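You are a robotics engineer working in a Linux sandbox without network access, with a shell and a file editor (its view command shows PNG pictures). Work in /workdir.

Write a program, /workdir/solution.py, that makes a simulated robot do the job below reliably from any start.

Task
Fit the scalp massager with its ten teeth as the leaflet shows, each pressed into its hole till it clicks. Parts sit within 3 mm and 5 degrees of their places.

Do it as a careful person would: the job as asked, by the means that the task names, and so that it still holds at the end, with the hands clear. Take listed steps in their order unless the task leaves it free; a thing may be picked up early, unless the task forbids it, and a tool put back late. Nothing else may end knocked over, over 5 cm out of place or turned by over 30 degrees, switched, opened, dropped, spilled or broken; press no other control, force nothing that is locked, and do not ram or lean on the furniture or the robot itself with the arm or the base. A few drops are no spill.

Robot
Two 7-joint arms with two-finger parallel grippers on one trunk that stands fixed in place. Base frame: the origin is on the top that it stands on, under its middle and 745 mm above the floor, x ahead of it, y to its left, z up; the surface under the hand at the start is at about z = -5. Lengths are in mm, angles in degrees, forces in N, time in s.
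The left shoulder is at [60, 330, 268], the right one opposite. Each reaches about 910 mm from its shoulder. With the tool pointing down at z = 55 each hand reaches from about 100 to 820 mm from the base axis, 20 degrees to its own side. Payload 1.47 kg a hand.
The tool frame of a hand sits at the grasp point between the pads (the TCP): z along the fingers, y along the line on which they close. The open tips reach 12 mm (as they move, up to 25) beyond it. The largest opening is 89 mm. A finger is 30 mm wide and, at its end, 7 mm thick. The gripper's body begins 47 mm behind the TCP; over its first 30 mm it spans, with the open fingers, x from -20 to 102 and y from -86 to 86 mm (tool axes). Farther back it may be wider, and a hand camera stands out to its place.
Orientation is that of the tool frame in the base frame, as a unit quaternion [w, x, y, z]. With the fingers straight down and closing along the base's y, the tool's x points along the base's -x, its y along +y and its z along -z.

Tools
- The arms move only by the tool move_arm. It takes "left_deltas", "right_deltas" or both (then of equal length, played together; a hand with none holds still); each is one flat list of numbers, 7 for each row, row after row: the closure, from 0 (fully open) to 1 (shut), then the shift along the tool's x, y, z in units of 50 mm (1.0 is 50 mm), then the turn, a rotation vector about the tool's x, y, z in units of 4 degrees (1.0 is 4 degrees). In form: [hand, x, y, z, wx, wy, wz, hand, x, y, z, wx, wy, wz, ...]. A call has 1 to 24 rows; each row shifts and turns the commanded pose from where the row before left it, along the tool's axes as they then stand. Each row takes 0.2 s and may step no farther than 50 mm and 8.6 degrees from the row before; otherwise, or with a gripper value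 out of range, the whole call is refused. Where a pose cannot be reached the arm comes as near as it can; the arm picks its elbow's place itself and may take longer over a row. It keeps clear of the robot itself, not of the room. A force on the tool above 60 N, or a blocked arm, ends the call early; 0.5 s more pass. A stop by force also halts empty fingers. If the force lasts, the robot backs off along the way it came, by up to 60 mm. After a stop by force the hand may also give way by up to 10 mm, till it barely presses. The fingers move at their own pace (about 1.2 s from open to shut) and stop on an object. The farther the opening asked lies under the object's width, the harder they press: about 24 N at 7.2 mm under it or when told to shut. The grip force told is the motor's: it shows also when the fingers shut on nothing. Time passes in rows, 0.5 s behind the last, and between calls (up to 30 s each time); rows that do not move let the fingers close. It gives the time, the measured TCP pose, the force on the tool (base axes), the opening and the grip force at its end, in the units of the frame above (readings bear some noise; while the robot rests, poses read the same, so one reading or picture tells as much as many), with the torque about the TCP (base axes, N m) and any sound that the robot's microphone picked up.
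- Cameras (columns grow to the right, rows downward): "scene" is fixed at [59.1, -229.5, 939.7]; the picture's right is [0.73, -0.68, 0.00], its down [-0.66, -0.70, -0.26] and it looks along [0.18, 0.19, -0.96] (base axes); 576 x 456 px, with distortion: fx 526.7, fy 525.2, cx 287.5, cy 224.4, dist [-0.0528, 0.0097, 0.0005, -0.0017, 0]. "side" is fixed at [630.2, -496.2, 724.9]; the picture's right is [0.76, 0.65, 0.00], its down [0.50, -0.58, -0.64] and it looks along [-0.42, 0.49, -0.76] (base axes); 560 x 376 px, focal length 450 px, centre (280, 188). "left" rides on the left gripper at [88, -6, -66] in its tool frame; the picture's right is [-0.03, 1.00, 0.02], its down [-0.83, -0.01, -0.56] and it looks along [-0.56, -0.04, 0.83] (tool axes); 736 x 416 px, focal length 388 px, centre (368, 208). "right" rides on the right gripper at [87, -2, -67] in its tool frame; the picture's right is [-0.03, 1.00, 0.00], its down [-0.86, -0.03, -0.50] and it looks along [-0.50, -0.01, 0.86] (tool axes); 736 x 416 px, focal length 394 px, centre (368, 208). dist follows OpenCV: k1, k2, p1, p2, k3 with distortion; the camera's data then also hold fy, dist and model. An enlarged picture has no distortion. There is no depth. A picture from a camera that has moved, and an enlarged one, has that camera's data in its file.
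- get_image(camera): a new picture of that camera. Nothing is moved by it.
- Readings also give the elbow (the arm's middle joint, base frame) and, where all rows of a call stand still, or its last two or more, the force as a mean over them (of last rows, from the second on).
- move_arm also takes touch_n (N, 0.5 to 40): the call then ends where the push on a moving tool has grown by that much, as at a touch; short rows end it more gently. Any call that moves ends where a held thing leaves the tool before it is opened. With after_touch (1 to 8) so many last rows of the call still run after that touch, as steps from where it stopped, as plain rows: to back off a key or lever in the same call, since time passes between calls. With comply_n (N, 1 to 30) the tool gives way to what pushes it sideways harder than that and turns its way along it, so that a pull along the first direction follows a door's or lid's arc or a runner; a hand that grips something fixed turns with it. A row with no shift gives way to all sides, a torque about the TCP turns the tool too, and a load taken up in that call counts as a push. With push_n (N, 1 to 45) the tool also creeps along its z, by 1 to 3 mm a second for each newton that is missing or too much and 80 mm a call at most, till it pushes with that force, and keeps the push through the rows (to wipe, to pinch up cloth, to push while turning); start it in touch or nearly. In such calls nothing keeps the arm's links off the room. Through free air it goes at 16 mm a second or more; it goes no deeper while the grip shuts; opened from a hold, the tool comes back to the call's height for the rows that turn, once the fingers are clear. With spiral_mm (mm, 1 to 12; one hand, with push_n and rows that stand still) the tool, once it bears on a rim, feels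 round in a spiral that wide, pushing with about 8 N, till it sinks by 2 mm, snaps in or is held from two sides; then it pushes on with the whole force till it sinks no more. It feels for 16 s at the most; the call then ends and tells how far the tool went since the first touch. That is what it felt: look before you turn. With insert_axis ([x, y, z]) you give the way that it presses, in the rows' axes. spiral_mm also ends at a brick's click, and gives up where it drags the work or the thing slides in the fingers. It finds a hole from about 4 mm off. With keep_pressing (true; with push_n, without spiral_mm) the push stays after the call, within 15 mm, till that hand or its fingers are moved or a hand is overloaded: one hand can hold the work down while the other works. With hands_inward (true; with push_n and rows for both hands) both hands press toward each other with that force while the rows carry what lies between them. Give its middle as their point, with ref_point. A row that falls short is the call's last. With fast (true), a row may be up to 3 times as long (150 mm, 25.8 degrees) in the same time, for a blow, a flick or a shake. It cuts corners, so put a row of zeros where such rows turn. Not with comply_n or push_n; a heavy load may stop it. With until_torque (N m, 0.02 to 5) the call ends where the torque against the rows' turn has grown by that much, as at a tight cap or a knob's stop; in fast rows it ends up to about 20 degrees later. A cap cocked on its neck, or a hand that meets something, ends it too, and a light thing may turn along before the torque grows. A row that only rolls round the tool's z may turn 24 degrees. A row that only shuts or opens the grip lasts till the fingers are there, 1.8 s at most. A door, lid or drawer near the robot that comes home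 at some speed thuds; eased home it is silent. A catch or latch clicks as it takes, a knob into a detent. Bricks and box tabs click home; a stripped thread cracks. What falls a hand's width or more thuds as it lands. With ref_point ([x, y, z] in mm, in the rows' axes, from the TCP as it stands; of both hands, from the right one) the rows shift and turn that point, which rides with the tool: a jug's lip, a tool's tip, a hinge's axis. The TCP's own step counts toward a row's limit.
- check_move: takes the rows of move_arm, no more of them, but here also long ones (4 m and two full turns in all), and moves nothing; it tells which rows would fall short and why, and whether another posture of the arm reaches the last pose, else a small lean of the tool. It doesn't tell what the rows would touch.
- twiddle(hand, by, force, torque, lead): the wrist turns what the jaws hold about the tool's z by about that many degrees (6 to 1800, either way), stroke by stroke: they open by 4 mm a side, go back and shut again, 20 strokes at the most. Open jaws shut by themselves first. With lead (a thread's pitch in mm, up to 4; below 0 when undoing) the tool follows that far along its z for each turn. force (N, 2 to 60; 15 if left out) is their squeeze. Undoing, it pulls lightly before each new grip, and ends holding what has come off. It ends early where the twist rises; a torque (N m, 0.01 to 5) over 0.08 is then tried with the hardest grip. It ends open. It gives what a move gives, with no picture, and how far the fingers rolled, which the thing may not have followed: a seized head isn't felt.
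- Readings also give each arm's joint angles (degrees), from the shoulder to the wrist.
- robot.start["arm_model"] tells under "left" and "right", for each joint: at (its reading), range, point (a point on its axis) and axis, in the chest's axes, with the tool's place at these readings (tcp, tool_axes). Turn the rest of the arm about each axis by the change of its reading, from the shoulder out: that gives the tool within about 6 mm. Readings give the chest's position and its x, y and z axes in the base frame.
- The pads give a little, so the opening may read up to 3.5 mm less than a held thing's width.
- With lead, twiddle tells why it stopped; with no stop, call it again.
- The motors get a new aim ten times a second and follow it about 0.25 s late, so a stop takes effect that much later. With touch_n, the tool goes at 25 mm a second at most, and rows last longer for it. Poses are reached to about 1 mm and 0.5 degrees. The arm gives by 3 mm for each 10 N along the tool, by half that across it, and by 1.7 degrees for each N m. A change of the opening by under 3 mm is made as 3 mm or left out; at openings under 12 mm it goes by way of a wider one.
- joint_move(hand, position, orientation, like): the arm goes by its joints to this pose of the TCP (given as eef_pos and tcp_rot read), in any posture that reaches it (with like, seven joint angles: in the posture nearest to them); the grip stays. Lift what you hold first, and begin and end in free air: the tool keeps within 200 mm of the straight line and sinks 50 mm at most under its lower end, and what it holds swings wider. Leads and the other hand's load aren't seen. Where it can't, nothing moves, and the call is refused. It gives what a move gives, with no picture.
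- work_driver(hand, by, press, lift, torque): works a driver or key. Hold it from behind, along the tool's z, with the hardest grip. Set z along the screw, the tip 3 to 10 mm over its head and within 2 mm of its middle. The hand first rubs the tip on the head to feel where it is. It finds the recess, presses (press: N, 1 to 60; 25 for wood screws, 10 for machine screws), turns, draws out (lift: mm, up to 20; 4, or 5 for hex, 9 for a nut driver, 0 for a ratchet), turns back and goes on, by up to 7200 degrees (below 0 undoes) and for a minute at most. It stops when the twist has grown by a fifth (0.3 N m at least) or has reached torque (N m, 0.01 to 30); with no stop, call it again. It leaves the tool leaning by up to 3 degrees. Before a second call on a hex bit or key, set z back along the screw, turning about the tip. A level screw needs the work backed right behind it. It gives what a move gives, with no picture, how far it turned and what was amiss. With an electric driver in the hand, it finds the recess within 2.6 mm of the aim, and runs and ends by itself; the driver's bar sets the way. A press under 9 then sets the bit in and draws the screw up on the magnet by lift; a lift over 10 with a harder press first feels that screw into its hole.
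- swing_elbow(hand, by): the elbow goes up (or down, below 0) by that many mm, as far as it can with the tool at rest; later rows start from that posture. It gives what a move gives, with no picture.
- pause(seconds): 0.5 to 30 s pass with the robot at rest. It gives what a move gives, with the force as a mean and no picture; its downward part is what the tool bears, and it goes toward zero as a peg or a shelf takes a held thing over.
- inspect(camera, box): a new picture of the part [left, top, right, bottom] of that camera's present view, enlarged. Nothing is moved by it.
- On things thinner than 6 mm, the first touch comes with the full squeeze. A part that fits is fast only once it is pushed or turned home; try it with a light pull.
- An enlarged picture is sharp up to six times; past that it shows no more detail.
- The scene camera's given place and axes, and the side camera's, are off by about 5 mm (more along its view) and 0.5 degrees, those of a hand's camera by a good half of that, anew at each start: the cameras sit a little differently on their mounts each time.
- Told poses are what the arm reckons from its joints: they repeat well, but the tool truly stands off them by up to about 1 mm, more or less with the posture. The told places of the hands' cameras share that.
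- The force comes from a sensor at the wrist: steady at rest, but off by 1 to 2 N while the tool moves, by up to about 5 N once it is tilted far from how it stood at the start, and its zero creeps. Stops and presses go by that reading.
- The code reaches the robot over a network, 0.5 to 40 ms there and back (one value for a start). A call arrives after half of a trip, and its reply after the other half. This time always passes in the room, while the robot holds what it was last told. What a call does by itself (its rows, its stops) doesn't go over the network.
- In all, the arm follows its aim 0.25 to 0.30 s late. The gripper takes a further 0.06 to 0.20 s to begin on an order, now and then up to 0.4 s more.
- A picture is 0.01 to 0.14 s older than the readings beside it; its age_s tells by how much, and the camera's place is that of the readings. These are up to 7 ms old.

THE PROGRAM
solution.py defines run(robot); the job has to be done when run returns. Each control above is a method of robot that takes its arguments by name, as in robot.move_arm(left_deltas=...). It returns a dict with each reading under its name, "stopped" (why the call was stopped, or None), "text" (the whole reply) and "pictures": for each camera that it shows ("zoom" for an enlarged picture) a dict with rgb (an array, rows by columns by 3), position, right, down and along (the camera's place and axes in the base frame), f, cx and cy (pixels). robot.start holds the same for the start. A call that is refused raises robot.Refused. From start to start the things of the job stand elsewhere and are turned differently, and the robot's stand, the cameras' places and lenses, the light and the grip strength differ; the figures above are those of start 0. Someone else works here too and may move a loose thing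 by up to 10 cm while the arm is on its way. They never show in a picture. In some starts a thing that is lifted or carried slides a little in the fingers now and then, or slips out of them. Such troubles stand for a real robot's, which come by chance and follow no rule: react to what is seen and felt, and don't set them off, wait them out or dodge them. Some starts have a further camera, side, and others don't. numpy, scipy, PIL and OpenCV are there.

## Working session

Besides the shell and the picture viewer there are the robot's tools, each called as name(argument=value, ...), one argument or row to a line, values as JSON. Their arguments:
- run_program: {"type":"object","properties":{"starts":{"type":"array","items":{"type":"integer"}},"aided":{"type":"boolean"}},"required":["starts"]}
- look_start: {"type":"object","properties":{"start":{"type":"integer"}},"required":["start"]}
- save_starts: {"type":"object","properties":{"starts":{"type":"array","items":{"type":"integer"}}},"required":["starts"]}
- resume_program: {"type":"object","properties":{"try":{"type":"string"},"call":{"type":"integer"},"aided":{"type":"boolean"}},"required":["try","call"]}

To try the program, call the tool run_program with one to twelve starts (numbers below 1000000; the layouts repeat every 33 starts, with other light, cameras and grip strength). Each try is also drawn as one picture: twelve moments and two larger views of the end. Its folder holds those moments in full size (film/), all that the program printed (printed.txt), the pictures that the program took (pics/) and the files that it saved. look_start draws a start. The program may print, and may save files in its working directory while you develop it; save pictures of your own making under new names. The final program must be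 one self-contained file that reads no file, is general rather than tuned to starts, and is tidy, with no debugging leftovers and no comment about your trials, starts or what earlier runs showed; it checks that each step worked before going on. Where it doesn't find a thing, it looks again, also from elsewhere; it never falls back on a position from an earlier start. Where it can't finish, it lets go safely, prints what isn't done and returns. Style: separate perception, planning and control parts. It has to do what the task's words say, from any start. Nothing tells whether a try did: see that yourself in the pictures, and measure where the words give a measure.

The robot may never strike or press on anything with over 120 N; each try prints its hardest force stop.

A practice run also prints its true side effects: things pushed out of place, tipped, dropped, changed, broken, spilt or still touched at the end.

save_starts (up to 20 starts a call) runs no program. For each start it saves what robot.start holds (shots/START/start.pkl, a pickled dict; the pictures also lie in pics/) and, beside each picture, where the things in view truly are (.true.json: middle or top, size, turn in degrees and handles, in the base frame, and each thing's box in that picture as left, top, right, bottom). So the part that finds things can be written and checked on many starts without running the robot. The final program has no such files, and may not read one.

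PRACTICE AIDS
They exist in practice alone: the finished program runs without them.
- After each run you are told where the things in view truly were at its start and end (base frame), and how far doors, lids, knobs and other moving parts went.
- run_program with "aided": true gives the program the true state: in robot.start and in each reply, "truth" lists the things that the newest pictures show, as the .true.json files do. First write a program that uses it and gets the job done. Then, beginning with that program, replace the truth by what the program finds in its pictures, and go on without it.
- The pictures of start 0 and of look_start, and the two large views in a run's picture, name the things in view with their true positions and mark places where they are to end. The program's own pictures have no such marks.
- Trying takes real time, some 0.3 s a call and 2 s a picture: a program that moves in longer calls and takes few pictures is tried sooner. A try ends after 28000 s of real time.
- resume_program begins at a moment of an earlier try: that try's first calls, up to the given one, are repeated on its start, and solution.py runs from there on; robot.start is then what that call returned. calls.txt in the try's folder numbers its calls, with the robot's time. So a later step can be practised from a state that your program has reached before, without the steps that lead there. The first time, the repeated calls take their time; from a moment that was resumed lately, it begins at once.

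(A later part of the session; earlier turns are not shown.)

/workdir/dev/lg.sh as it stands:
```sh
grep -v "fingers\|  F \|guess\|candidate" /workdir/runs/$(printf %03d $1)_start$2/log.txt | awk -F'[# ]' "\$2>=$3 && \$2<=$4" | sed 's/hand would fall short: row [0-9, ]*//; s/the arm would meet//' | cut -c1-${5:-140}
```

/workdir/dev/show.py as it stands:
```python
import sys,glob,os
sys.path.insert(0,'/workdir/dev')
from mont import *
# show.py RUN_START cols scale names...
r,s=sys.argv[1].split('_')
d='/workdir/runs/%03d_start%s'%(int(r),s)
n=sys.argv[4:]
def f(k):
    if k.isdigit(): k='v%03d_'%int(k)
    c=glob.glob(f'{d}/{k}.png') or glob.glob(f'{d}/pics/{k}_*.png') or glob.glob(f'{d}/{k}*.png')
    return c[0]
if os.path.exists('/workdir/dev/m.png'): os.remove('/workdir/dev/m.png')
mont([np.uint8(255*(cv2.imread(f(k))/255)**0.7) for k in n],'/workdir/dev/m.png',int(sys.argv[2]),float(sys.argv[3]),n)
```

```bash
cd /workdir && sh dev/lg.sh 25 47 95 200; echo ......; sh dev/lg.sh 25 47 480 760 | cut -c1-130 | head -150
```

```text
#99 held [1.4 0.265 46.8] [0.066 -0.367 0.109] [-0.01 0.035 0.006] 0.777 123
#100 sight [far 3] [351.9 128.4 18.3] [0.337 0.281 0.899] [0.709 0.801] 264
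#102 held [1.4 0.251 46.7] [-0.018 -0.014 -0.007] [-0.066 -0 0.04] 0.769 125
#103 sight [far 3] [351.7 128.2 18.2] [-0.206 -0.153 -0.049] [0.734 0.817] 253
#105 DROP short [351.3 127.8 39.3]
#107 felt 7.0 [0.2 0.4 -0.1]
#108 felt 7.0 [0.3 -0.1 0.6]
#108 depth -1.5 [-0.217 -0.394]
#111 held [1.9 0.836 47.4] [0.538 0.585 0.683] [-0.214 0.03 0.131] 0.255 114
#112 sight [far 3] [351.8 128.8 18.3] [0.172 0.546 0.032] [0.746 0.816] 254
#113 !! At hole 3 of the far row: the right arm was stopped on its way (stopped in row 3 (right hand): the force on the tool changed by as m
#113 option Option right 0.567 [363.9 109.0 52.3 121.3 27.0 16.0] None  
#117 held [5.8 1.9 43.2] [4.4 1.7 -3.5] [-0.761 10.7 0.404] 0.459 135
#118 sight [far 3] [349.8 129.5 17.8] [-2.0 0.744 -0.47] [0.307 0.837] 272
#120 held [4.9 0.802 52.4] [3.6 0.551 5.6] [-0.204 0.264 0.123] 0.421 124
#121 sight [far 3] [349.8 129.7 18.0] [-0.084 0.213 0.207] [0.425 0.877] 237
#123 felt 7.3 [0 -0.1 -0.1]
#124 felt 7.3 [-0.2 -0.2 0.3]
#124 depth -1.8 [0.796 -0.039]
#127 held [3.8 0.605 53.2] [2.5 0.353 6.4] [-0.217 -2.3 0.145] 0.428 125
#128 sight [far 3] [349.4 130.2 18.0] [-0.35 0.422 0.024] [0.408 0.868] 238
#130 felt 6.9 [0 -0.1 0.2]
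#131 felt 6.9 [-0.1 -0.3 0.7]
#131 depth -1.4 [0.547 -0.161]
#134 held [4.6 0.483 51.6] [3.3 0.231 4.8] [-0.199 0.555 0.118] 0.382 123
#135 sight [far 3] [349.1 130.4 17.9] [-0.331 0.2 -0.139] [0.324 0.866] 239
#137 felt 7.1 [-0.1 0 0.4]
#138 felt 7.1 [-0.3 -0.1 0.7]
#138 depth -1.6 [0.477 -0.161]
#141 held [2.0 1.9 47.4] [0.679 1.7 0.68] [-0.662 0.074 0.403] 0.445 130
#142 sight [far 3] [349.8 131.1 17.9] [0.681 0.749 -0.034] [0.409 0.87] 244
#143 !! At hole 3 of the far row: the right arm was stopped on its way (stopped in row 3 (right hand): the force on the tool changed by as m
#143 option Option right 0.458 [350.4 107.9 51.9 91.5 31.4 0.535] None  
#146 held [2.4 0.227 48.3] [1.05 -0.025 1.5] [-0.017 0.037 0.01] 0.39 112
#147 sight [far 3] [350.8 131.2 17.8] [1 0.059 -0.036] [0.393 0.86] 231
#149 held [1.5 -0.061 46.9] [0.139 -0.312 0.193] [0.121 0.016 -0.074] 0.346 115
#150 sight [far 3] [350.8 131.4 17.9] [0.034 0.262 0.069] [0.286 0.862] 209
#151 !! At hole 3 of the far row: the right arm was stopped on its way (stopped in row 3 (right hand): the force on the tool changed by as m
#151 option Option right 1.3 [366.7 148.3 52.0 226.7 -22.6 21.7] None  
#151 park left 1.7 0.008 [389.5 606.3 240.0 100.0]
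#156   stopped stopped in row 1 (right hand): the held thing left the tool; the commanded pose is now the measured one
#156 !! At hole 3 of the far row: the right arm was stopped on its way (stopped in row 1 (right hand): the held thing left the tool; the com
#156 option Option right 0.166 [332.8 123.1 231.6 225.0 10.6 -10.6] None  
#161 confirm [[276.4 207.2 2.3] -46.1 0.943 156]
#161 option Pick right 2.3 [290.4 192.6 25.2 -46.1 36.0 34.7] 24.0 [-12.5 0 21.0] True
#165 elbow right 38.8 21.3
#167 lying [[275.3 207.7 2.7] -46.3 0.829 168]
#170 felt 0.162 [-0.2 0.2 0.3]
#171 felt 0.162 [-0.2 0.3 0.3]
#171 touch 1.16 [-0.2 0.3 0.3]
#173 grip 9.2 10.1 [0 0 0] [-0.108 -0.307 2.1]
#174 option Option right 1.12 [326.0 137.0 50.9 -13.3 -9.5 -40.0] None  
#177 held [6.8 0.576 46.5] [-0.064 0.231 0.036] [-0.295 0.016 0.257] 0.885 123
#178 sight [far 3] [352.1 129.5 18.3] [1.3 -1.9 0.383] [0.741 0.831] 291
#180 held [6.8 0.61 46.5] [-0.036 0.034 0.02] [-0.145 0.014 0.127] 0.881 123
#181 sight [far 3] [352.0 129.4 18.4] [-0.115 -0.156 0.108] [0.74 0.81] 287
#183 felt -2.4 [0.3 0.1 0.4]
#183 depth 7.9 [0.245 0.839]
#185 option Option left 0.118 [352.0 129.4 72.8 30.0 0 0] 0  
#186 park right 7.3 0 [483.6 -255.4 240.0 -110.0]
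#189 posture right -43.0 8.3 0.32 [0 0 -0.3] 1.7
#193 sight [far 3] [351.5 129.0 16.6] [-0.442 -0.35 -1.8] [0.42 0.826 0.401] 287
#195 felt -2.0 [0.4 -0.1 0.7]
#195 top True [0.266 0.4 3.0]
#200   heard snap
......
#480 option Option left 0.251 [330.7 160.7 79.8 240.0 0 0] 0  
#484 sight [near 2] [330.0 161.1 17.1] [-0.673 0.466 -0.195] [0.749 0.884 0.543] 230
#486 felt -2.5 [0.9 0.1 0.6]
#486 top True [0.58 -0.724 2.5]
#491   heard snap
#493 option Pick left 1.3 [309.2 321.2 65.1 180.0 0 0] 24.0 [-5.0 0 21.8] True
#497 sight 0 [304.0 321.0 15.6] [-0.155 -0.15 -0.465] [0.928 0.944 0.655] 108
#500 grip 9.2 10.1 [0.7 -0.2 0.2] [0.277 -0.236 -0.056]
#501 DROP medium [304.2 321.2 54.9]
#503 option Option left 0.553 [311.3 285.3 227.5 255.0 29.0 -7.8] None  
#506 posture left 28.3 5.6 1.6 [0.2 -0.1 0] 1.4
#509 option Option left 0.407 [331.3 345.3 152.9 240.0 0 0] None  
#512 option Option left 0.424 [334.5 301.3 152.9 165.0 0 0] None  
#515 option Option left 0.818 [292.7 286.8 152.9 90.0 0 0] None  
#518 posture left -31.2 7.1 0.404 [-0.2 -0.2 -0.6] 1.4
#520 stray medium [304.2 321.2 22.2] 
#520   rough [[305.3 320.7 31.0] 106.4 1]
#520 option Option left 0.665 [305.6 308.8 145.1 120.0 13.0 7.5] None  
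#523 option Option left 0.726 [317.1 321.0 145.1 210.0 -7.5 13.0] None  
#526 option Option left 0.81 [311.0 336.2 127.7 285.0 0 0] None  
#529   found [[304.8 321.0 31.5] -28.6 1]
#529 option Pick left 1.3 [307.6 317.5 64.7 135.0 0 0] 24.0 [-5.0 0 21.8] True
#534 posture left -7.4 0.441 1.8 [-0.1 0.1 -0.1] 1
#535 sight 0 [304.5 321.7 15.3] [0.449 0.701 -0.274] [0.835 0 0.835] 74
#538 grip 9.5 10.1 [0.9 -0.1 0] [0.093 -0.101 -0.082]
#539 option Option left 0.291 [320.3 118.8 68.6 77.1 0.019 -0.113] None  
#539 park right 2.7 0 [483.6 -255.4 240.0 -230.0]
#544 held [-4.6 0.16 57.3] [0.524 0.056 -0.824] [-0.212 0.461 -0.001] 0.897 112
#545 sight [near 4] [323.3 124.4 16.9] [1.8 0.624 -0.195] [0.855 0.883 0.826] 190
#547 held [-4.3 0.104 57.0] [0.278 -0.056 -0.246] [0.077 0.227 -0.002] 0.92 114
#548 sight [near 4] [323.0 124.7 17.1] [-0.327 0.356 0.175] [0.789 0.86 0.803] 154
#550 felt -1.9 [1.1 -0.3 1]
#550 depth 7.4 [-0.006 0.725]
#552 option Option left 0.139 [323.0 124.7 79.6 75.0 0 0] 0  
#556 sight [near 4] [323.8 125.2 17.4] [0.873 0.432 0.311] [0.844 0.833 0.717] 171
#558 felt -2.9 [0.9 -0.1 0.7]
#558 top True [0.767 -0.37 2.1]
#562   heard snap
#564 option Option left 0.475 [288.0 354.1 227.5 90.0 -30.0 0] None  
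#567 posture left -27.2 4.5 0.557 [-0.1 -0.1 0.1] 1.3
#571 confirm [[278.4 298.8 6.3] -103.2 0.408 211]
#572 confirm [[372.1 502.6 2.3] -82.2 0.303 169]
#573 confirm [[273.5 279.5 2.3] 75.1 0.333 208]
#574 confirm [[385.2 450.6 2.3] -7.1 0.226 164]
#575 confirm [[365.9 522.2 2.3] -86.2 0.39 103]
#575 option Option left 0.553 [334.5 301.3 152.9 165.0 0 0] None  
#578 posture left 33.2 8.1 0.192 [0.1 -0.1 -0.4] 1.5
#580 option Option left 0.428 [331.3 345.3 152.9 240.0 0 0] None  
#583 option Option left 0.855 [287.9 353.7 152.9 315.0 0 0] None  
#586 stray long [304.2 321.2 22.2] 
#586   rough None
#586 option Option left 0.341 [344.2 254.0 227.5 240.0 26.0 -15.0] None  
#588 posture left 23.7 4.2 1.4 [-0.2 0.2 -0.2] 3.7
#591 confirm [[272.1 117.5 2.3] -102.5 0.297 179]
#592 confirm [[365.2 241.5 2.3] 165.3 0.368 208]
#593 confirm [[299.6 107.7 6.3] 75.7 0.407 201]
#594 confirm [[385.2 449.2 2.3] 165.9 0.147 160]
#595 confirm [[267.5 98.0 2.2] 75.9 0.311 118]
#595 option Option left 0.273 [339.3 135.3 227.5 210.0 15.0 -26.0] None  
#599 confirm [[370.5 245.6 6.3] -12.6 0.449 210]
#600 confirm [[301.8 260.9 2.3] 164.6 0.447 202]
#601 confirm [[339.3 250.4 6.3] 164.7 0.411 205]
#602 confirm [[389.9 452.4 2.2] 170.7 0.169 177]
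#603 confirm [[367.0 457.9 2.2] -17.0 0.135 217]
#603 option Option left 0.196 [366.6 320.8 152.9 255.0 0 0] None  
#606 option Option left 0.296 [381.1 279.1 152.9 180.0 0 0] None  
#609 option Option left 0.352 [344.5 254.3 152.9 105.0 0 0] None  
#612 stray long [346.6 290.5 22.2] 
#612   rough None
#612 option Option left 0.147 [357.5 129.6 152.9 105.0 0 0] None  
#615 option Option left 0.336 [394.1 154.3 152.9 180.0 0 0] None  
#618 option Option left 0.334 [379.6 196.1 152.9 255.0 0 0] None  
#621 stray long [359.7 165.8 22.2] 
#621   rough None
#621 option Option left 0.267 [273.4 355.1 227.5 270.0 30.0 -0] None  
#625 confirm [[484.2 498.9 2.3] 147.0 0.34 216]
#626 confirm [[364.1 513.8 2.3] 90.7 0.352 184]
#627 confirm [[464.2 512.7 2.2] 137.1 0.219 167]
#628 confirm [[362.7 536.2 2.3] -84.6 0.396 105]
#629 confirm [[502.9 493.5 2.3] -5.6 0.13 219]
#629 option Option left 0.33 [220.9 215.6 227.5 240.0 26.0 -15.0] None  
#633 confirm [[366.7 244.5 6.3] 165.0 0.431 216]
#634 confirm [[307.8 259.4 2.3] 165.0 0.418 212]
#635 confirm [[343.5 250.2 6.3] 165.0 0.431 213]
#636 confirm [[283.8 265.0 6.3] -12.9 0.29 212]
#637 confirm [[385.2 240.2 2.2] -13.0 0.337 217]
#637 option Option left 0.237 [487.5 296.4 227.5 255.0 29.0 -7.8] None  
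#641 confirm [[479.1 500.2 2.3] 158.5 0.329 116]
#642 confirm [[400.3 457.0 2.3] -159.5 0.294 207]
#643 confirm [[457.2 147.0 2.3] -90.0 0.421 181]
#644 confirm [[417.6 464.0 2.2] 22.8 0.204 213]
#645 confirm [[500.3 492.8 2.3] -17.9 0.248 117]
#645 option Option left 0.251 [434.7 161.8 227.5 225.0 21.2 -21.2] None  
#649 confirm [[400.5 458.0 2.3] 16.4 0.237 221]
#650 confirm [[303.0 260.7 2.3] -12.9 0.468 204]
#651 confirm [[369.6 243.8 6.3] 165.0 0.442 202]
#652 confirm [[334.3 252.6 6.3] -12.9 0.432 206]
#653 confirm [[421.0 464.3 2.2] -154.9 0.404 152]
#653 option Option left 0.276 [315.2 496.3 227.5 285.0 29.0 7.8] None  
#657 confirm [[331.3 336.2 6.3] 168.1 0.329 184]
#658 confirm [[424.8 561.0 2.3] -30.2 0.284 207]
#659 confirm [[367.5 518.7 2.3] 100.6 0.38 209]
#660 confirm [[292.8 330.7 6.3] -141.4 0.081 180]
#661 confirm [[438.3 542.6 2.2] 127.9 0.183 210]
#661 option Option left 0.434 [161.9 92.1 227.5 195.0 7.8 -29.0] None  
#664 posture left 21.9 2.6 4.0 [0 0.2 0.5] 1.1
#667 confirm [[299.8 260.7 6.3] -12.3 0.557 207]
#668 confirm [[288.2 -136.4 2.2] 109.0 0.331 223]
#669 confirm [[280.9 -118.0 2.3] -72.6 0.397 219]
#670 confirm [[297.4 -155.6 2.3] -68.3 0.343 154]
#671 confirm [[322.9 257.3 2.3] 164.1 0.588 127]
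#671 option Option left 0.382 [530.4 435.3 227.5 270.0 30.0 -0] None  
#675 confirm [[458.4 603.4 2.3] -133.0 0.147 212]
#676 confirm [[427.8 589.6 2.2] -6.9 0.218 209]
#677 confirm [[455.2 570.1 2.2] 129.9 0.119 210]
#678 confirm [[478.1 591.9 2.2] -52.3 0.245 212]
#679 confirm [[464.3 533.2 2.3] 81.9 0.317 212]
#679 option Option right 0.201 [395.3 66.1 231.6 180.0 -0 -15.0] None  
#684 confirm [[264.9 -173.5 2.2] 50.5 0.468 194]
#685 confirm [[331.1 -130.1 2.2] 82.4 0.413 206]
#686 confirm [[370.6 242.7 2.2] 164.2 0.5 196]
#687 confirm [[315.3 255.4 5.0] -12.6 0.471 202]
#688 confirm [[344.4 248.0 5.0] -12.7 0.478 204]
#688 option Option left 0.615 [130.0 5.9 240.5 120.0 -13.0 -7.5] None  
#688 park right 7.7 0.012 [483.6 -255.4 240.0 -230.0]
#695 confirm [[-127.8 1.06 2.3] 98.5 0.052 184]
#696 confirm [[375.7 242.1 6.3] 13.1 0.206 218]
#697 confirm [[325.3 252.6 6.2] 163.8 0.467 222]
#698 confirm [[-140.0 28.2 2.2] -42.7 0.104 87]
#699 confirm [[303.9 257.8 6.2] -11.0 0.469 225]
#699 option Option left 0.3 [342.2 -72.8 227.5 150.0 -15.0 -26.0] None  
#699 park right 2.5 0.09 [304.4 -419.0 350.0 -260.0]
#701 posture right -6.9 1.04 0.199 [0 -0.1 0.1] 4.0
#703 posture right -6.5 0.514 0.48 [0 -0.1 -0.1] 1
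#705 posture right -5.8 0.552 0.745 [0 0 0] 0.9
#710 confirm [[256.5 -158.8 2.3] 174.0 0.194 204]
#711 confirm [[233.4 -158.6 2.3] -7.9 0.491 153]
#712 confirm [[274.2 -152.5 2.3] -152.0 0.243 208]
#713 confirm [[492.2 -146.0 2.3] -19.2 0.074 202]
#714 confirm [[253.4 -100.7 2.3] -177.0 0.239 204]
#714 option Option left 0.56 [137.7 -59.6 223.2 75.0 -29.0 7.8] None  
#718 confirm [[-112.0 70.6 2.3] -106.7 0.117 208]
#719 confirm [[316.8 -150.6 2.3] -15.9 0.332 202]
#720 confirm [[297.0 -167.4 2.3] -7.7 0.478 203]
#721 confirm [[267.9 -163.0 2.2] 170.8 0.48 207]
#722 confirm [[231.0 -157.5 2.2] -7.8 0.5 204]
#722 option Option left 0.354 [320.7 -183.5 227.5 105.0 -29.0 -7.8] None  
#722 park right 2.2 1.2 [483.6 -404.8 350.0 -250.0]
#729 confirm [[300.1 -163.0 2.3] -7.1 0.454 208]
#730 confirm [[282.3 -160.4 2.3] -7.1 0.432 209]
```

```bash
cd /workdir && sh dev/lg.sh 25 47 0 95 | cut -c1-150 | head -70; ls runs/025_start47 | head; cat dev/tail.py
```

```text
#0 first 0.977 [335.0 80.0 15.0] 3.0
#0 option Option right 0.215 [371.7 30.8 157.2 300.0 26.0 15.0] None  
#3 massager [330.1 92.1 15.0] -103.6 1.02 [0.639 0.603]
#3 option Option right 0.291 [359.1 132.9 109.6 345.0 0 0] None  
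#3 park left 4.0 0.002 [432.5 544.9 240.0 90.0]
#5 posture left -80.7 64.9 1.1 [-0.1 0.1 -0.5] 4.0
#9 option Option right 0.408 [370.2 44.3 81.2 285.0 29.0 7.8] None  
#12 measured [329.5 90.8 17.4] -103.7 1.01 [0.403 0.788 0.658 0.723]
#14 option Option left 0.592 [232.4 -103.8 172.6 345.0 0 0] None  
#14 park right 7.8 0.211 [490.1 -330.1 350.0 -60.0]
#20 rack [270.4 -120.9 16.4] [None long medium None long] [0.483 0.435] [1.2 0.504 0.513 1.16 0.503] [2.1 3.9]
#20 option Option left 0.274 [324.1 233.7 172.6 75.0 0 0] None  
#24 rack [347.5 289.4 16.4] [medium long medium medium long] [0.605 0.625] [1.5 1.5 1.5 1.5 1.5] [1.9 7.4]
#24 option Option left 0.544 [236.4 -91.8 172.6 345.0 0 0] None  
#28 rack [270.3 -121.1 16.4] [None long medium None long] [0.652 0.445] [1.2 0.589 0.501 1.2 0.502] [2.0 4.0]
#28 option Option left 0.383 [234.4 -89.7 173.6 345.0 0 0] None  
#32 rack [270.2 -121.2 16.4] [None long medium None long] [0.648 0.45] [1.2 0.517 0.503 1.2 0.515] [2.1 4.0]
#32 option Option left 0.186 [433.0 246.5 173.6 45.0 0 0] None  
#35 option Option left 0.383 [327.3 -126.0 173.6 0 0 0] None  
#39 rack [294.3 -131.8 16.4] [None short short None short] [0.267 0.068 0.094] [0.442 0.672 0.375 0.347 0.425] [2.2 2.3]
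#39 option Option left 0.541 [144.4 -55.0 173.6 330.0 0 0] None  
#43 rack [269.8 -121.0 16.4] [short long medium short long] [0.423 0.402] [0.459 0.524 0.514 0.505 0.507] [2.3 2.5]
#43 option Option left 0.344 [340.4 325.4 227.5 75.0 -29.0 7.8] None  
#47 confirm [[382.2 211.4 2.4] -9.9 0.872 153]
#48 confirm [[405.6 324.8 2.3] -1.9 0.908 151]
#48 option Nudge left 8.7 [409.8 331.9 31.5 88.1 0 0] 0  
#52 lying [[404.8 326.7 2.3] -2.0 0.733 94]
#55 felt 0.266 [0 0 0.7]
#56 felt 0.266 [-0.1 0.1 1.1]
#56 touch 1.3 [-0.1 0.1 1.1]
#58 nudged -1.2 [0.819 12.2 0.766] [0.396 12.0 0] [1.3 -0.2 2.3]
#62 confirm [[404.4 332.8 2.2] -3.4 0.892 125]
#62 option Pick left 5.9 [404.9 341.5 19.9 86.6 0.01 -0.001] 49.3 [8.7 0 17.7] False
#66 lying [[404.2 332.8 2.3] -3.4 0.903 122]
#69 felt 0.397 [-0.2 0 0.4]
#70 felt 0.397 [-0.1 -0.1 0.8]
#70 touch 1.4 [-0.1 -0.1 0.8]
#72 grip 38.8 39.3 [0.2 0 0.4] [-0.05 -0.139 3.5]
#73 option Option left 1.8 [392.5 -65.2 23.5 15.0 -1.2 -0.407] None  
#77 felt -1.5 [0 0.1 0.5]
#81 confirm [[384.0 -68.9 2.7] -74.9 0.796 154]
#81 option Pick right 1.5 [389.5 -89.1 23.6 -74.9 57.9 15.6] 24.0 [-12.9 0 20.0] True
#82 park left 8.1 0 [285.3 199.9 350.0 30.0]
#87 lying [[384.9 -67.7 2.8] -75.6 0.889 172]
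#90 felt -0.343 [-0.4 -0.1 0.2]
#90 touch 0.657 [-0.4 -0.1 0.2]
#92 grip 9.2 10.1 [-0.3 -0.1 -0.6] [-0.398 -0.432 1.8]
#93 option Option right 0.631 [329.4 121.1 51.4 16.3 8.6 -30.1] None  
#93 park left 3.9 0 [464.2 477.0 240.0 80.0]
calls.pkl
calls.txt
film
film.png
log.txt
pics
printed.txt
scene297.pkl
scene520.pkl
scene586.pkl


# DEV
import time as _time, pickle as _pickle, traceback as _tb
_LOG = open("log.txt", "w") if __name__ != "sol" else None
_N = [0]
def _fmt(v):
    if isinstance(v, np.ndarray) and v.ndim == 0: v = float(v)
    if isinstance(v, (np.ndarray, list, tuple)): return "[" + " ".join(_fmt(x) for x in v) + "]"
    if isinstance(v, (float, np.floating)): return "%.1f" % v if abs(v) > 1.2 else "%.3g" % round(v, 3)
    return str(v)
def note(*a):
    print("#%d" % _N[0], *[_fmt(x) for x in a], file=_LOG, flush=True)
_print = print
def print(*a, **k):
    if "file" not in k and _LOG: _print("#%d !!" % _N[0], *a, file=_LOG, flush=True)
    if "file" in k: _print(*a, **k)
    elif len(_SAID) < 4 and a not in _SAID: _SAID.append(a); _print(str(a[0])[:140])
_SAID = []
class _Spy:
    def __init__(s, r): s._r = r; s.start = r.start; s.Refused = r.Refused; s.calls = [("start", {}, {k: v for k, v in r.start.items() if k != "pictures"})]
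    def __getattr__(s, n):
        def f(**k):
            if _N[0] > 2200 or _time.time() - _T0 > 3000: raise SystemExit("DEV limit")
            r = getattr(s._r, n)(**k); _N[0] += 1
            s.calls.append((n, k, {a: b for a, b in r.items() if a != "pictures"}))
            if n == "check_move" and "short" in r["text"]: note("  check", r["text"][:150])
            if r.get("heard"): note("  heard", r["heard"])
            if r.get("stopped") and "as much as was asked" not in r["stopped"]: note("  stopped", r["stopped"])
            return r
        return f
_view = Rig.view
_VIEWS = {}
def _spyview(self, camera, picture, whole):
    v = _view(self, camera, picture, whole)
    if _LOG:
        _VIEWS[_N[0], camera] = _pickle.dumps(dict(pic={k: x for k, x in picture.items() if k != "rgb"}, origin=v.camera.origin, white=v.white, tool=v.tool and (v.tool.origin, v.tool.axes), opening=camera in HANDS and self.opening(camera)))
        cv2.imwrite("v%03d_%s.png" % (_N[0], camera), picture["rgb"][..., ::-1])
    return v
Rig.view = _spyview
_T0 = _time.time()
def dump(scene):
    F = lambda f: f and (f.origin, f.axes, f.scale)
    _pickle.dump(dict(table=scene.table, scale=scene.scale, work=F(scene.work), leaflet=F(scene.leaflet), mat=scene.mat and (F(scene.mat[0]), scene.mat[1]), holders=[(F(h.frame), h.filled) for h in scene.holders()], loose=[(t.kind, F(t.frame)) for t in scene.loose]), open("scene%d.pkl" % _N[0], "wb"))
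    return ""
_DROPS = DROPS_HERE
if _DROPS < 0:
    def _work(self):
        self.survey(); rng = np.random.default_rng(int(_time.time() * 1000) % 2**31); sc, rig = self.scene, self.rig
        todo = [(k, h) for k, hs in LEAFLET_STEPS for h in hs]; n = int(rng.integers(2, 6))
        for k, h in todo[:n]: self.fit(k, h)
        for k, h in todo[n:]:
            try:
                self.take(k, h); hand = self.load.pick.hand; here = self.carried()[0].middle
                u = rng.choice([0, 1, 1, rng.random()]); p = here * (1 - u) + sc.massager.mouth(h) * u + rng.normal(0, 9, 3)
                p[2] = sc.table + (rng.uniform(78, 100) if u else rng.uniform(26, 70))
                yaws = self.planner.YAWS
                if not self.reach(self.planner.options(hand, rig.joints(hand), upright_poses(self.load.held, p, yaws), 0 * yaws)): note("no way")
                p = self.carried()[0].middle; rig.set_opening(hand, 16); self.load = None; note("DROP", k, p); self.rise(hand, 30)
                self.overview(p); views = []
                for _ in range(3):
                    hand = self.aim(np.r_[p[:2], sc.table + 25], 230, 28, unlike=views); rig.set_opening(hand, 89); views.append(rig.picture(hand))
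                note("stray", k, p, dump(sc))
            except Setback as e: note("skip", e); self.load = None
    Job.work = _work
if _DROPS > 0:
    _init, _play, _J, _left = Job.__init__, Rig.play, [], [_DROPS]
    def _init2(self, robot): _init(self, robot); _J.append(self); _J.append(np.random.default_rng(int(_time.time() * 1000) % 2**31))
    def _play2(self, hand, rows, **o):
        job, rng = _J
        if job.held(hand) and _left[0] and self.closure[hand] > 0.99 and self.opening(hand) > 5 and len(job.clicked) >= (_DROPS - _left[0]) * 10 / _DROPS and rng.random() < (0.45 if len(rows) > 8 and not o else 0.2):
            k = int(rng.integers(0, len(rows))); _left[0] -= 1
            stop = _play(self, hand, rows[:k + 1], **o)
            note("DROP", job.carried()[0].kind, job.carried()[0].middle)
            self.set_opening(hand, self.opening(hand) + 5); self.set_opening(hand, 0)
            return "the held thing left the tool"
        return _play(self, hand, rows, **o)
    Job.__init__, Rig.play = _init2, _play2
_run = run
def run(robot):
    spy = _Spy(robot); t = _time.time()
    try: _run(spy)
    except (Exception, SystemExit) as e: note(_tb.format_exc()); _print('CRASH', repr(e)[:200])
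    finally:
        note("real", _time.time() - t, "cpu", _time.process_time())
        _pickle.dump((spy.calls, _VIEWS), open("calls.pkl", "wb"))
```

```bash
cd /workdir && cat src/30_find.py; grep -n "def identify_rack" -A60 src/40_measure.py
```

```text
# ======================================================================
# Perception: finding things by their colour and shape
# ======================================================================

def tints(colours):
    """Log ratios red to green and green to blue, and log brightness."""
    log = np.log(colours + 6.0)
    return log[..., 0] - log[..., 1], log[..., 1] - log[..., 2], log.mean(-1)


def ramp(value, zero, one):
    return np.clip((value - zero) / (one - zero), 0, 1).astype(np.float32)


def white_balance(view):
    """The camera's colour cast, from the commonest tint: that of the grey table."""
    log = np.log(cv2.blur(view.rgb, (5, 5))[::6, ::6][view.blocked[::6, ::6] == 0] + 1.0)
    log = log[log.mean(1) >= np.percentile(log.mean(1), 15)]
    tint = log - log.mean(1, keepdims=True)
    mode = np.median(tint, 0)
    for width in (0.1, 0.06, 0.04, 0.04):
        mode = np.average(tint, 0, np.exp(-np.sum((tint - mode) ** 2, 1) / width ** 2) + 1e-12)
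    return np.exp(mode)


def woodiness(colours):
    red, yellow, _ = tints(colours)
    return ramp(red + yellow, 0.2, 0.45) * ramp(yellow, 0.05, 0.16) * ramp(red, -0.02, 0.08)


def greenness(colours):
    red, yellow, _ = tints(colours)
    return ramp(red, -0.14, -0.3) * ramp(yellow, -0.3, -0.15)


class TopView:
    """A picture redrawn on a level plane; rows run along y and columns along x."""

    def __init__(self, view, centre, half, step):
        span = np.arange(-half, half + step / 2, step)
        self.step = step
        self.points = np.stack([*np.meshgrid(span, span), np.zeros((len(span),) * 2)], -1) + centre
        self.pixels = view.project(self.points)
        self.seen = view.sees(self.pixels)
        self.colours = view.sample(self.pixels, min(0.4 * step * view.pixels_per_mm(centre), 3))

    def stencil(self, yaw, box, inner=None):
        """Averaging kernel for a rectangle turned by yaw, less any inner ones."""
        low, high = np.array(box)[:, :2]
        radius = int(np.hypot(*np.maximum(-low, high)) / self.step) + 1
        span = np.arange(-radius, radius + 1) * self.step
        local = np.stack(np.meshgrid(span, span), -1) @ rotation(UP * yaw)[:2, :2]
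        kernel = np.all((local >= low) & (local <= high), -1)
        for low, high in inner or ():
            kernel &= ~np.all((local >= low[:2]) & (local <= high[:2]), -1)
        return (kernel / max(kernel.sum(), 1)).astype(np.float32)

    def mean(self, values, yaw, box, inner=None):
        return cv2.filter2D(values.astype(np.float32), -1, self.stencil(yaw, box, inner),
                            borderType=cv2.BORDER_CONSTANT)

    def peaks(self, score_at, yaws, count, apart):
        """The best (score, point, yaw) of a score map that depends on the yaw."""
        scores = np.array([score_at(yaw) for yaw in yaws])
        best, found = scores.max(0), []
        for _ in range(count):
            row, column = np.unravel_index(best.argmax(), best.shape)
            point = self.points[row, column]
            found.append((float(best[row, column]), point, yaws[scores[:, row, column].argmax()]))
            best[np.linalg.norm(self.points - point, axis=-1) < apart] = -9
        return found


def leaflet_solids(scene):
    return [scene.leaflet.out(corners(LEAFLET_BOX))] if scene.leaflet else []


def spot_massager(view, scene, centre, half, step):
    """Score and rough frame of the best paddle of wood, on green if possible."""
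    height = scene.table + (MASSAGER_HEIGHT + MAT_HEIGHT) * scene.scale
    top = TopView(view, [centre[0], centre[1], height - 7], half, step)
    wood, green = woodiness(top.colours) * top.seen, greenness(top.colours) * top.seen
    head, handle, around, *clear = scene.scale * np.array([
        ((-100, -22), (12, 22)), ((20, -11), (100, 11)), ((-120, -44), (120, 44)),
        ((-110, -28), (26, 28)), ((26, -17), (110, 17))])

    def score_at(yaw):
        return (0.35 * top.mean(wood - green, yaw, head) + 0.25 * top.mean(wood - green, yaw, handle)
                + top.mean(0.4 * green - 0.8 * wood, yaw, around, clear))

    score, point, yaw = top.peaks(score_at, np.arange(-180, 180, 4), 1, 0)[0]
    return score, Frame.flat(point[0], point[1], height, yaw, scene.scale)


def spot_mat(view, scene):
    """(frame, box) of the green mat, or None."""
    height = scene.table + MAT_HEIGHT * scene.scale
    top = TopView(view, [*scene.massager.frame.origin[:2], height], 240, 1.0)
    green = cv2.morphologyEx(np.uint8((greenness(top.colours) > 0.5) & top.seen),
                             cv2.MORPH_OPEN, np.ones((7, 7)))
    _, labels, stats, _ = cv2.connectedComponentsWithStats(green)
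    green = (labels > 0) & (stats[labels, cv2.CC_STAT_AREA] > 1200)
    if green.sum() < 6000:
        return None
    (x, y), (length, width), yaw = cv2.minAreaRect(top.points[green][:, :2].astype(np.float32))
    return Frame.flat(x, y, height, yaw), ((-length / 2, -width / 2, -5), (length / 2, width / 2, 0))


def spot_racks(view, scene, centre, half, step):
    """Rough frames of rack-sized wooden blocks, the clearest first."""
    height = scene.table + RACK_HEIGHT * scene.scale
    top = TopView(view, [centre[0], centre[1], height - 8], half, step)
    known = view.cover(leaflet_solids(scene) + scene.massager.corners())
    wood = woodiness(top.colours) * view.sees(top.pixels, known | view.blocked)
    inside, edge, around = (scene.scale * np.array([(-62 - d, -37 - d), (62 + d, 37 + d)])
                            for d in (0, 6, 20))
    found = top.peaks(lambda yaw: top.mean(wood, yaw, inside) - top.mean(wood, yaw, around, [edge]),
                      np.arange(0, 180, 4), 2, 100)
    return [Frame.flat(point[0], point[1], height, yaw, scene.scale)
            for score, point, yaw in found if score > 0.4]


def spot_leaflet(views, scene):
    """Score and frame of the leaflet, from the pattern of its brown figures."""
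    marks = (LEAFLET_FIGURES[:, None] + [(-22, 3, 0), (0, 0, 0), (22, -4, 0)]).reshape(-1, 3)
    blank = (LEAFLET_FIGURES[:, None] + [(-20, -28, 0), (15, -32, 0), (36, 30, 0)]).reshape(-1, 3)
    lean = rotation([LEAFLET_SLOPE, 0, 0])
    pattern = np.vstack([marks, blank]) @ lean.T
    maps = []
    for view in views:
        red, yellow, _ = tints(cv2.blur(view.rgb, (3, 3)) / view.white)
        maps.append(ramp(red + yellow, 0.12, 0.4) * ramp(red, -0.02, 0.08) * (view.blocked == 0))

    def scores(states, blur):
        turned = pattern @ np.swapaxes(rotation(states[:, 2:3] * UP), 1, 2)
        points = turned * states[:, 3, None, None] + np.c_[
            states[:, :2], np.full(len(states), scene.table)][:, None]
        total = np.zeros(len(states))
        for view, brown in zip(views, maps):
            pixels = view.project(points)
            size = view.focal[0] / np.linalg.norm(points.mean((0, 1)) - view.camera.origin)
            value = cv2.remap(cv2.GaussianBlur(brown, (0, 0), blur * size),
                              pixels.astype(np.float32), None, cv2.INTER_LINEAR)
            figures = value.reshape(len(states), 2, -1, 3).mean(-1)
            total += np.sqrt(np.maximum(figures[:, 0] - figures[:, 1], 0)).mean(1)
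        return total

    paddle = scene.massager.frame
    x, y, yaw = grid(np.arange(-300, 301, 14), np.arange(-300, 301, 14), np.arange(-60, 61, 6))
    facing = paddle.yaw if wrap(paddle.yaw) < 0 else paddle.yaw - 180
    states = np.c_[x + paddle.origin[0], y + paddle.origin[1], yaw + facing, np.ones(len(x))]
    states = states[np.sum(np.c_[x, y] * heading(yaw + facing + 90)[:, :2], 1) > 30]
    noise = np.random.default_rng(0).normal(size=(100, 1, 4)) * [7, 7, 2.5, 0.03]
    for blur, spread in ((8, 1.0), (6, 0.7), (5, 0.4), (5, 0.2)):
        best = states[np.argsort(-scores(states, blur))[:20]]
        states = (best + spread * noise).reshape(-1, 4)
        states[:, 3] = np.clip(states[:, 3], 0.9, 1.1)
    score = scores(states, 5)
    x, y, yaw, scale = states[score.argmax()]
    return float(score.max()), Frame.flat(x, y, scene.table, yaw, scale).carry(Frame([0, 0, 0], lean))


138:def identify_rack(view, guess, scene, others=()):
139-    """The rack near a rough frame, with its teeth; None if it does not show clearly."""
140-    rack = Rack(guess)
141-    frame = fit_holder([view], rack, freedoms(4 * LEVEL, [4 * UP]), others, holes=False).frame
142-    choices = []
143-    for turn in (0, 180):
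144-        rack.frame = Frame.flat(*frame.origin, frame.yaw + turn, scene.scale)
145-        readings = [read_hole(view, rack, slot) for slot in rack.holes]
146-        choices.append(([max(reading.values()) for reading in readings], rack.frame,
147-                        [max(reading, key=reading.get) for reading in readings]))
148-    evidence, rack.frame, kinds = max(choices, key=lambda choice: sum(choice[0]))
149-    rack.filled = {slot: kind for slot, kind in enumerate(kinds) if kind and evidence[slot] > 0.6}
150-    fit = fit_holder([view], rack, freedoms(1.5 * LEVEL, [1.5 * UP]), others)
151-    rack.frame = fit.frame
152-    note("rack", fit.frame.origin, kinds, fit.parts, evidence, [sum(c[0]) for c in choices])
153-    return rack if np.median(evidence) > 0.75 and fit.support > 0.4 else None
154-
155-
156-def tooth_likeness(kind, colours, seen, pixels_per_mm):
157-    """For each pixel, how much its colour is that of a tooth: red, dark grey or pale wood."""
158-    red, yellow, light = tints(colours)
159-    if kind == "medium":
160-        return ramp(red, 0.25, 0.45) * ramp(red - yellow, 0.05, 0.25)
161-
162-    def against(background):
163-        return light - cv2.medianBlur(np.uint8(40 * background), 2 * int(25 * pixels_per_mm) + 1) / 40
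164-
165-    if kind == "short":
166-        return (ramp(red + yellow, 0.1, 0.24) * ramp(yellow, 0.03, 0.1) * ramp(red, 0.38, 0.26)
167-                * ramp(against(light), -0.6, -0.3))
168-    table = seen & (np.hypot(red, yellow) < 0.15)
169-    shade = against(np.where(table, light, np.median(light[table] if table.any() else light)))
170-    return ramp(shade, -0.3, -0.7) * ramp(red, -0.25, -0.1) * ramp(red + yellow + 0.5 * shade, 0.25, 0.0)
171-
172-
173-def spot_loose_teeth(view, scene, centre, kind):
174-    """Rough places of teeth of one kind that lie about, the likeliest first."""
175-    radius = TOOTH_RADIUS * scene.scale
176-    half = TOOTH_LENGTH[kind] * scene.scale / 2
177-    top = TopView(view, [centre[0], centre[1], scene.table + radius], 300, 1.25)
178-    known = leaflet_solids(scene) + [solid for tooth in scene.teeth() for solid in tooth.solids()]
179-    if kind == "short":
180-        known += [holder.frame.out(solid) for holder in scene.holders() for solid in holder.body]
181-    if kind == "long":
182-        known += [plate.out(corners(PLATE_BOX)) for plate in scene.plates] + [MAST_FOOT]
183-    free = view.sees(top.pixels, view.cover(known, 1) | view.blocked)
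184-    likeness = tooth_likeness(kind, top.colours, free, 1 / top.step) * free
185-    around = [((-half, 8), (half, 13)), ((-half, -13), (half, -8)),
186-              ((half + 3, -4), (half + 10, 4)), ((-half - 10, -4), (-half - 3, 4))]
187-
188-    def score_at(yaw):
189-        outside = [top.mean(likeness, yaw, box) for box in around]
190-        return (top.mean(likeness, yaw, ((1 - half, -3.8), (half - 1, 3.8)))
191-                - 0.5 * np.max(outside, 0) - 0.5 * np.mean(outside, 0))
192-
193-    rises = [*scene.scale * np.array([MASSAGER_HEIGHT + MAT_HEIGHT, RACK_HEIGHT, MAT_HEIGHT, 0]), -scene.table]
194-    teeth = []
195-    for score, point, yaw in top.peaks(score_at, np.arange(0, 180, 7.5), 5, half - 7):
196-        sight = view.camera.origin - point
197-        for rise in sorted(rises, reverse=True):
198-            middle = point + sight * rise / sight[2]
```

```bash
cd /workdir && python3 dev/show.py 25_47 2 1.0 20 24 32 43; sed -n 1,137p src/40_measure.py; grep -n "class Rack" -B45 -A25 src/10_models.py
```

```text
# ======================================================================
# Perception: measuring things
# ======================================================================

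TOOTH_CONTRAST = {"short": ANY_COLOUR, "medium": REDDER + 0.3 * DARKER, "long": DARKER}
LEVEL = np.eye(3)[:2]
MAST_FOOT = rings([(-10, 64), (70, 64)])


def fit_fingers(view):
    """Where the wide open fingers seem to be; any offset is the camera's own."""
    edges = np.array([((-14.3, 44.4, -2), (-14.3, 44.4, 8)), ((-11, 44.4, 10.95), (10, 44.4, 10.95)),
                      ((15, 47.2, 11), (15, 50.6, 11)), ((15.95, 51.4, 9), (15.95, 51.4, -4))])
    edges = np.vstack([edges, edges[:, ::-1] * [1, -1, 1]])
    points = np.vstack([np.linspace(a, b, 10) for a, b in edges])
    tangents = np.repeat(unit(edges[:, 1] - edges[:, 0]), 10, 0)
    contour = Contour(view, points, tangents, DARKER, np.zeros_like(view.blocked))
    return fit_outline(lambda frame: [contour], view.tool, freedoms(3 * np.eye(3)))


def hidden(view, teeth):
    """Mask of what the hand and these teeth hide."""
    mask = view.blocked
    for tooth in teeth:
        mask = mask | view.cover(tooth.solids(), min(0.8 * view.pixels_per_mm(tooth.middle), 20))
    return mask


def fit_holder(views, holder, free, others=(), holes=True, starts=150):
    """Fit the massager or a rack by its outline, its empty holes and its teeth."""
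    empty = [rings([(0, holder.bore)], at) for hole, at in holder.holes.items()
             if holes and hole not in holder.filled]
    standing = [tooth_solids(kind)[1] + holder.holes[hole] - PEG_LENGTH * UP
                for hole, kind in holder.filled.items()]

    def outline(frame):
        teeth = replace(holder, frame=frame).teeth()
        contours = []
        for view in views:
            mask = hidden(view, teeth + list(others))
            contours.append(silhouette(view, frame, holder.body, 3.0, REDDER, mask))
            if empty:
                contours.append(silhouette(view, frame, empty, 0.7, DARKER, mask))
            if standing:
                contours.append(silhouette(view, frame, standing, 2.5, ANY_COLOUR,
                                           hidden(view, others)))
        return contours

    return fit_outline(outline, holder.frame, free, starts)


def fit_tooth(view, tooth, free, mask):
    solids, contrast = tooth_solids(tooth.kind), TOOTH_CONTRAST[tooth.kind]
    return fit_outline(lambda frame: [silhouette(view, frame, solids, 0.6, contrast, mask)], tooth.frame, free)


def tooth_contours(view, kind, contrast, mask, stride, frame):
    """A tooth's outline as peg, top and sides; the ends count most, as they fix it lengthwise."""
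    whole = silhouette(view, frame, tooth_solids(kind), 0.3, contrast, mask)
    peg, top = whole.points[:, 2] < PEG_LENGTH + 1, whole.points[:, 2] > TOOTH_LENGTH[kind] - 3
    return [whole.part(peg), whole.part(top), whole.part(~peg & ~top & (np.arange(len(peg)) % stride == 0))]


def pivots(tooth, point, turns):
    """Freedoms that turn a tooth about a point other than its tip."""
    return np.array([[*np.cross(np.radians(turn), tooth.frame.origin - point), *turn, 0]
                     for turn in turns])


def fit_lying_tooth(view, tooth, slack, others=()):
    """Fit a tooth that lies flat, trying its peg at either end."""
    half_turn = Frame(tooth.middle, rotation(180 * UP)).carry(Frame(-tooth.middle))
    fits = []
    for guess in (tooth, Tooth(tooth.kind, half_turn.carry(tooth.frame))):
        free = np.vstack([freedoms([*slack * LEVEL, 0.4 * UP]),
                          pivots(guess, guess.middle, [2.5 * slack * UP])])
        fits.append(fit_tooth(view, guess, free, hidden(view, others)))
    return max(fits, key=lambda fit: fit.support)


def fit_held_tooth(view, held, pinch):
    """Fit a tooth between the pads; its ends tell if it has slid or swung about the pinch."""
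    y, pinch = view.tool.axes[:, 1], view.tool.out(pinch)
    outline = partial(tooth_contours, view, held.kind, ANY_COLOUR, view.blocked, 8)
    best, best_score = None, 0.0
    for swing, slack in [(0, 0.7)] + [(swing, 2.7) for swing in (0, -8, 8, -17, 17, -28, 28, -42, 42)]:
        trust = 1 / (0.87 + 0.18 * slack + abs(swing) / 40)
        if best_score > 0.85 * trust:
            break
        swung = Frame(pinch, rotation(swing * y)).carry(Frame(-pinch)).carry(view.tool)
        guess = Tooth(held.kind, swung.carry(held.frame))
        across = np.cross(guess.frame.axis, y)
        free = np.vstack([freedoms([slack * guess.frame.axis, 0.4 * across, 0.4 * y]),
                          pivots(guess, pinch, [0.7 * slack ** 2 * y, 0.5 * across])])
        fit = fit_outline(outline, guess.frame, free, 200)
        score = trust * (fit.parts[0] + 0.1) * (fit.parts[1] + 0.2)
        if score > best_score:
            best, best_score = fit, score
    return best


def median_tints(view, points):
    pixels = view.project(points)
    pixels = pixels[view.sees(pixels)]
    return np.median(np.array(tints(view.sample(pixels[None])[0])), 1) if len(pixels) > 4 else None


def top_support(view, tooth, mask):
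    """How well the outline of a tooth's round top shows where it should."""
    body = tooth_solids(tooth.kind)[1:]

    def outline(frame):
        whole = silhouette(view, frame, body, 0.4, ANY_COLOUR, mask)
        return [whole.part(whole.points[:, 2] > TOOTH_LENGTH[tooth.kind] - 2.7)]

    return fit_outline(outline, tooth.frame, freedoms(0.7 * LEVEL), 20).support


def read_hole(view, holder, hole):
    """Evidence, by shape and colour, for what a hole holds: a kind of tooth or None."""
    at, frame = holder.holes[hole], holder.frame
    rim = [rings([(0, holder.bore)], at)]
    evidence = {kind: top_support(view, holder.seated(hole, kind), view.blocked) for kind in TOOTH_LENGTH}
    evidence[None] = fit_outline(lambda f: [silhouette(view, f, rim, 0.5, DARKER, view.blocked)],
                                 frame, freedoms(0.7 * LEVEL), 20).support
    wood = median_tints(view, frame.out(np.vstack([rings([(0, 9)], h) for h in holder.holes.values()])))
    above = median_tints(view, frame.out(rings([(z, 1.5) for z in range(12, 27, 2)], at)))
    if wood is not None and above is not None:
        red, _, light = above - wood
        redness, darkness = ramp(red, 0.12, 0.3), ramp(light, -0.4, -0.75)
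        evidence["medium"] += 0.5 * redness
        evidence["long"] += 0.5 * (1 - redness) * darkness
        for kind in ("short", None):
            evidence[kind] += 0.3 * (1 - redness) * (1 - darkness)
    return evidence


108-    @property
109-    def erect(self):
110-        return self.frame.axis[2] > 0.98
111-
112-    def solids(self):
113-        return [self.frame.out(solid) for solid in tooth_solids(self.kind)]
114-
115-    def balls(self):
116-        """The tooth as a chain of spheres (x, y, z, radius)."""
117-        top = TOOTH_LENGTH[self.kind]
118-        height = np.linspace(3.5, top - 3.8, 12)
119-        radius = np.interp(height, [8, 12, top], [3.5, 5.2, 4.6]) * self.frame.scale
120-        return np.c_[self.frame.out(height[:, None] * UP), radius]
121-
122-
123-@dataclass(eq=False)
124-class Holder:
125-    """The massager or a rack: a block with holes, some of which hold a tooth."""
126-    frame: Frame
127-    filled: dict = field(default_factory=dict)
128-    holes, bore, boxes, body = {}, 0.0, [], []
129-
130-    def mouth(self, hole):
131-        return self.frame.out(self.holes[hole])
132-
133-    def seated(self, hole, kind=None):
134-        """The tooth that stands, or would stand, in a hole."""
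135-        seat = self.frame.carry(Frame(self.holes[hole] - PEG_LENGTH * UP))
136-        return Tooth(kind or self.filled[hole], seat)
137-
138-    def teeth(self):
139-        return [self.seated(hole) for hole in self.filled]
140-
141-    def corners(self):
142-        return [self.frame.out(corners(box)) for box in self.boxes]
143-
144-
145-class Massager(Holder):
146-    holes = {(row, i + 1): np.array([first + 19.0 * i, y, 0.0])
147-             for row, first, y in (("far", -79.1, 12.5), ("near", -88.6, -12.5)) for i in range(5)}
148-    bore = 3.68
149-    boxes = [((-105, -25, -16), (25, 25, 0)), ((25, -16, -16), (106, 16, 0))]
150-    body = massager_solids()
151-
152-
153:class Rack(Holder):
154-    holes = dict(enumerate(np.array([(-48, 20, 0), (0, 20, 0), (48, 20, 0), (-24, -20, 0), (24, -20, 0)])))
155-    bore = 4.15
156-    boxes = [((-61.8, -35.8, -13), (61.8, 35.8, 0)), ((-65, -40, -18), (65, 40, -13))]
157-    body = [corners(box) for box in boxes]
158-
159-
160-@dataclass
161-class Scene:
162-    """What is known of the things on the table."""
163-    table: float = -5.0
164-    scale: float = 1.0
165-    work: Frame = None      # where the massager lay at first
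166-    massager: Holder = None
167-    mat: tuple = None
168-    leaflet: Frame = None
169-    racks: list = field(default_factory=list)
170-    loose: list = field(default_factory=list)
171-    plates: list = field(default_factory=list)
172-
173-    def holders(self):
174-        return ([self.massager] if self.massager else []) + self.racks
175-
176-    def teeth(self, without=None):
177-        teeth = self.loose + [tooth for holder in self.holders() for tooth in holder.teeth()]
178-        return [t for t in teeth
```

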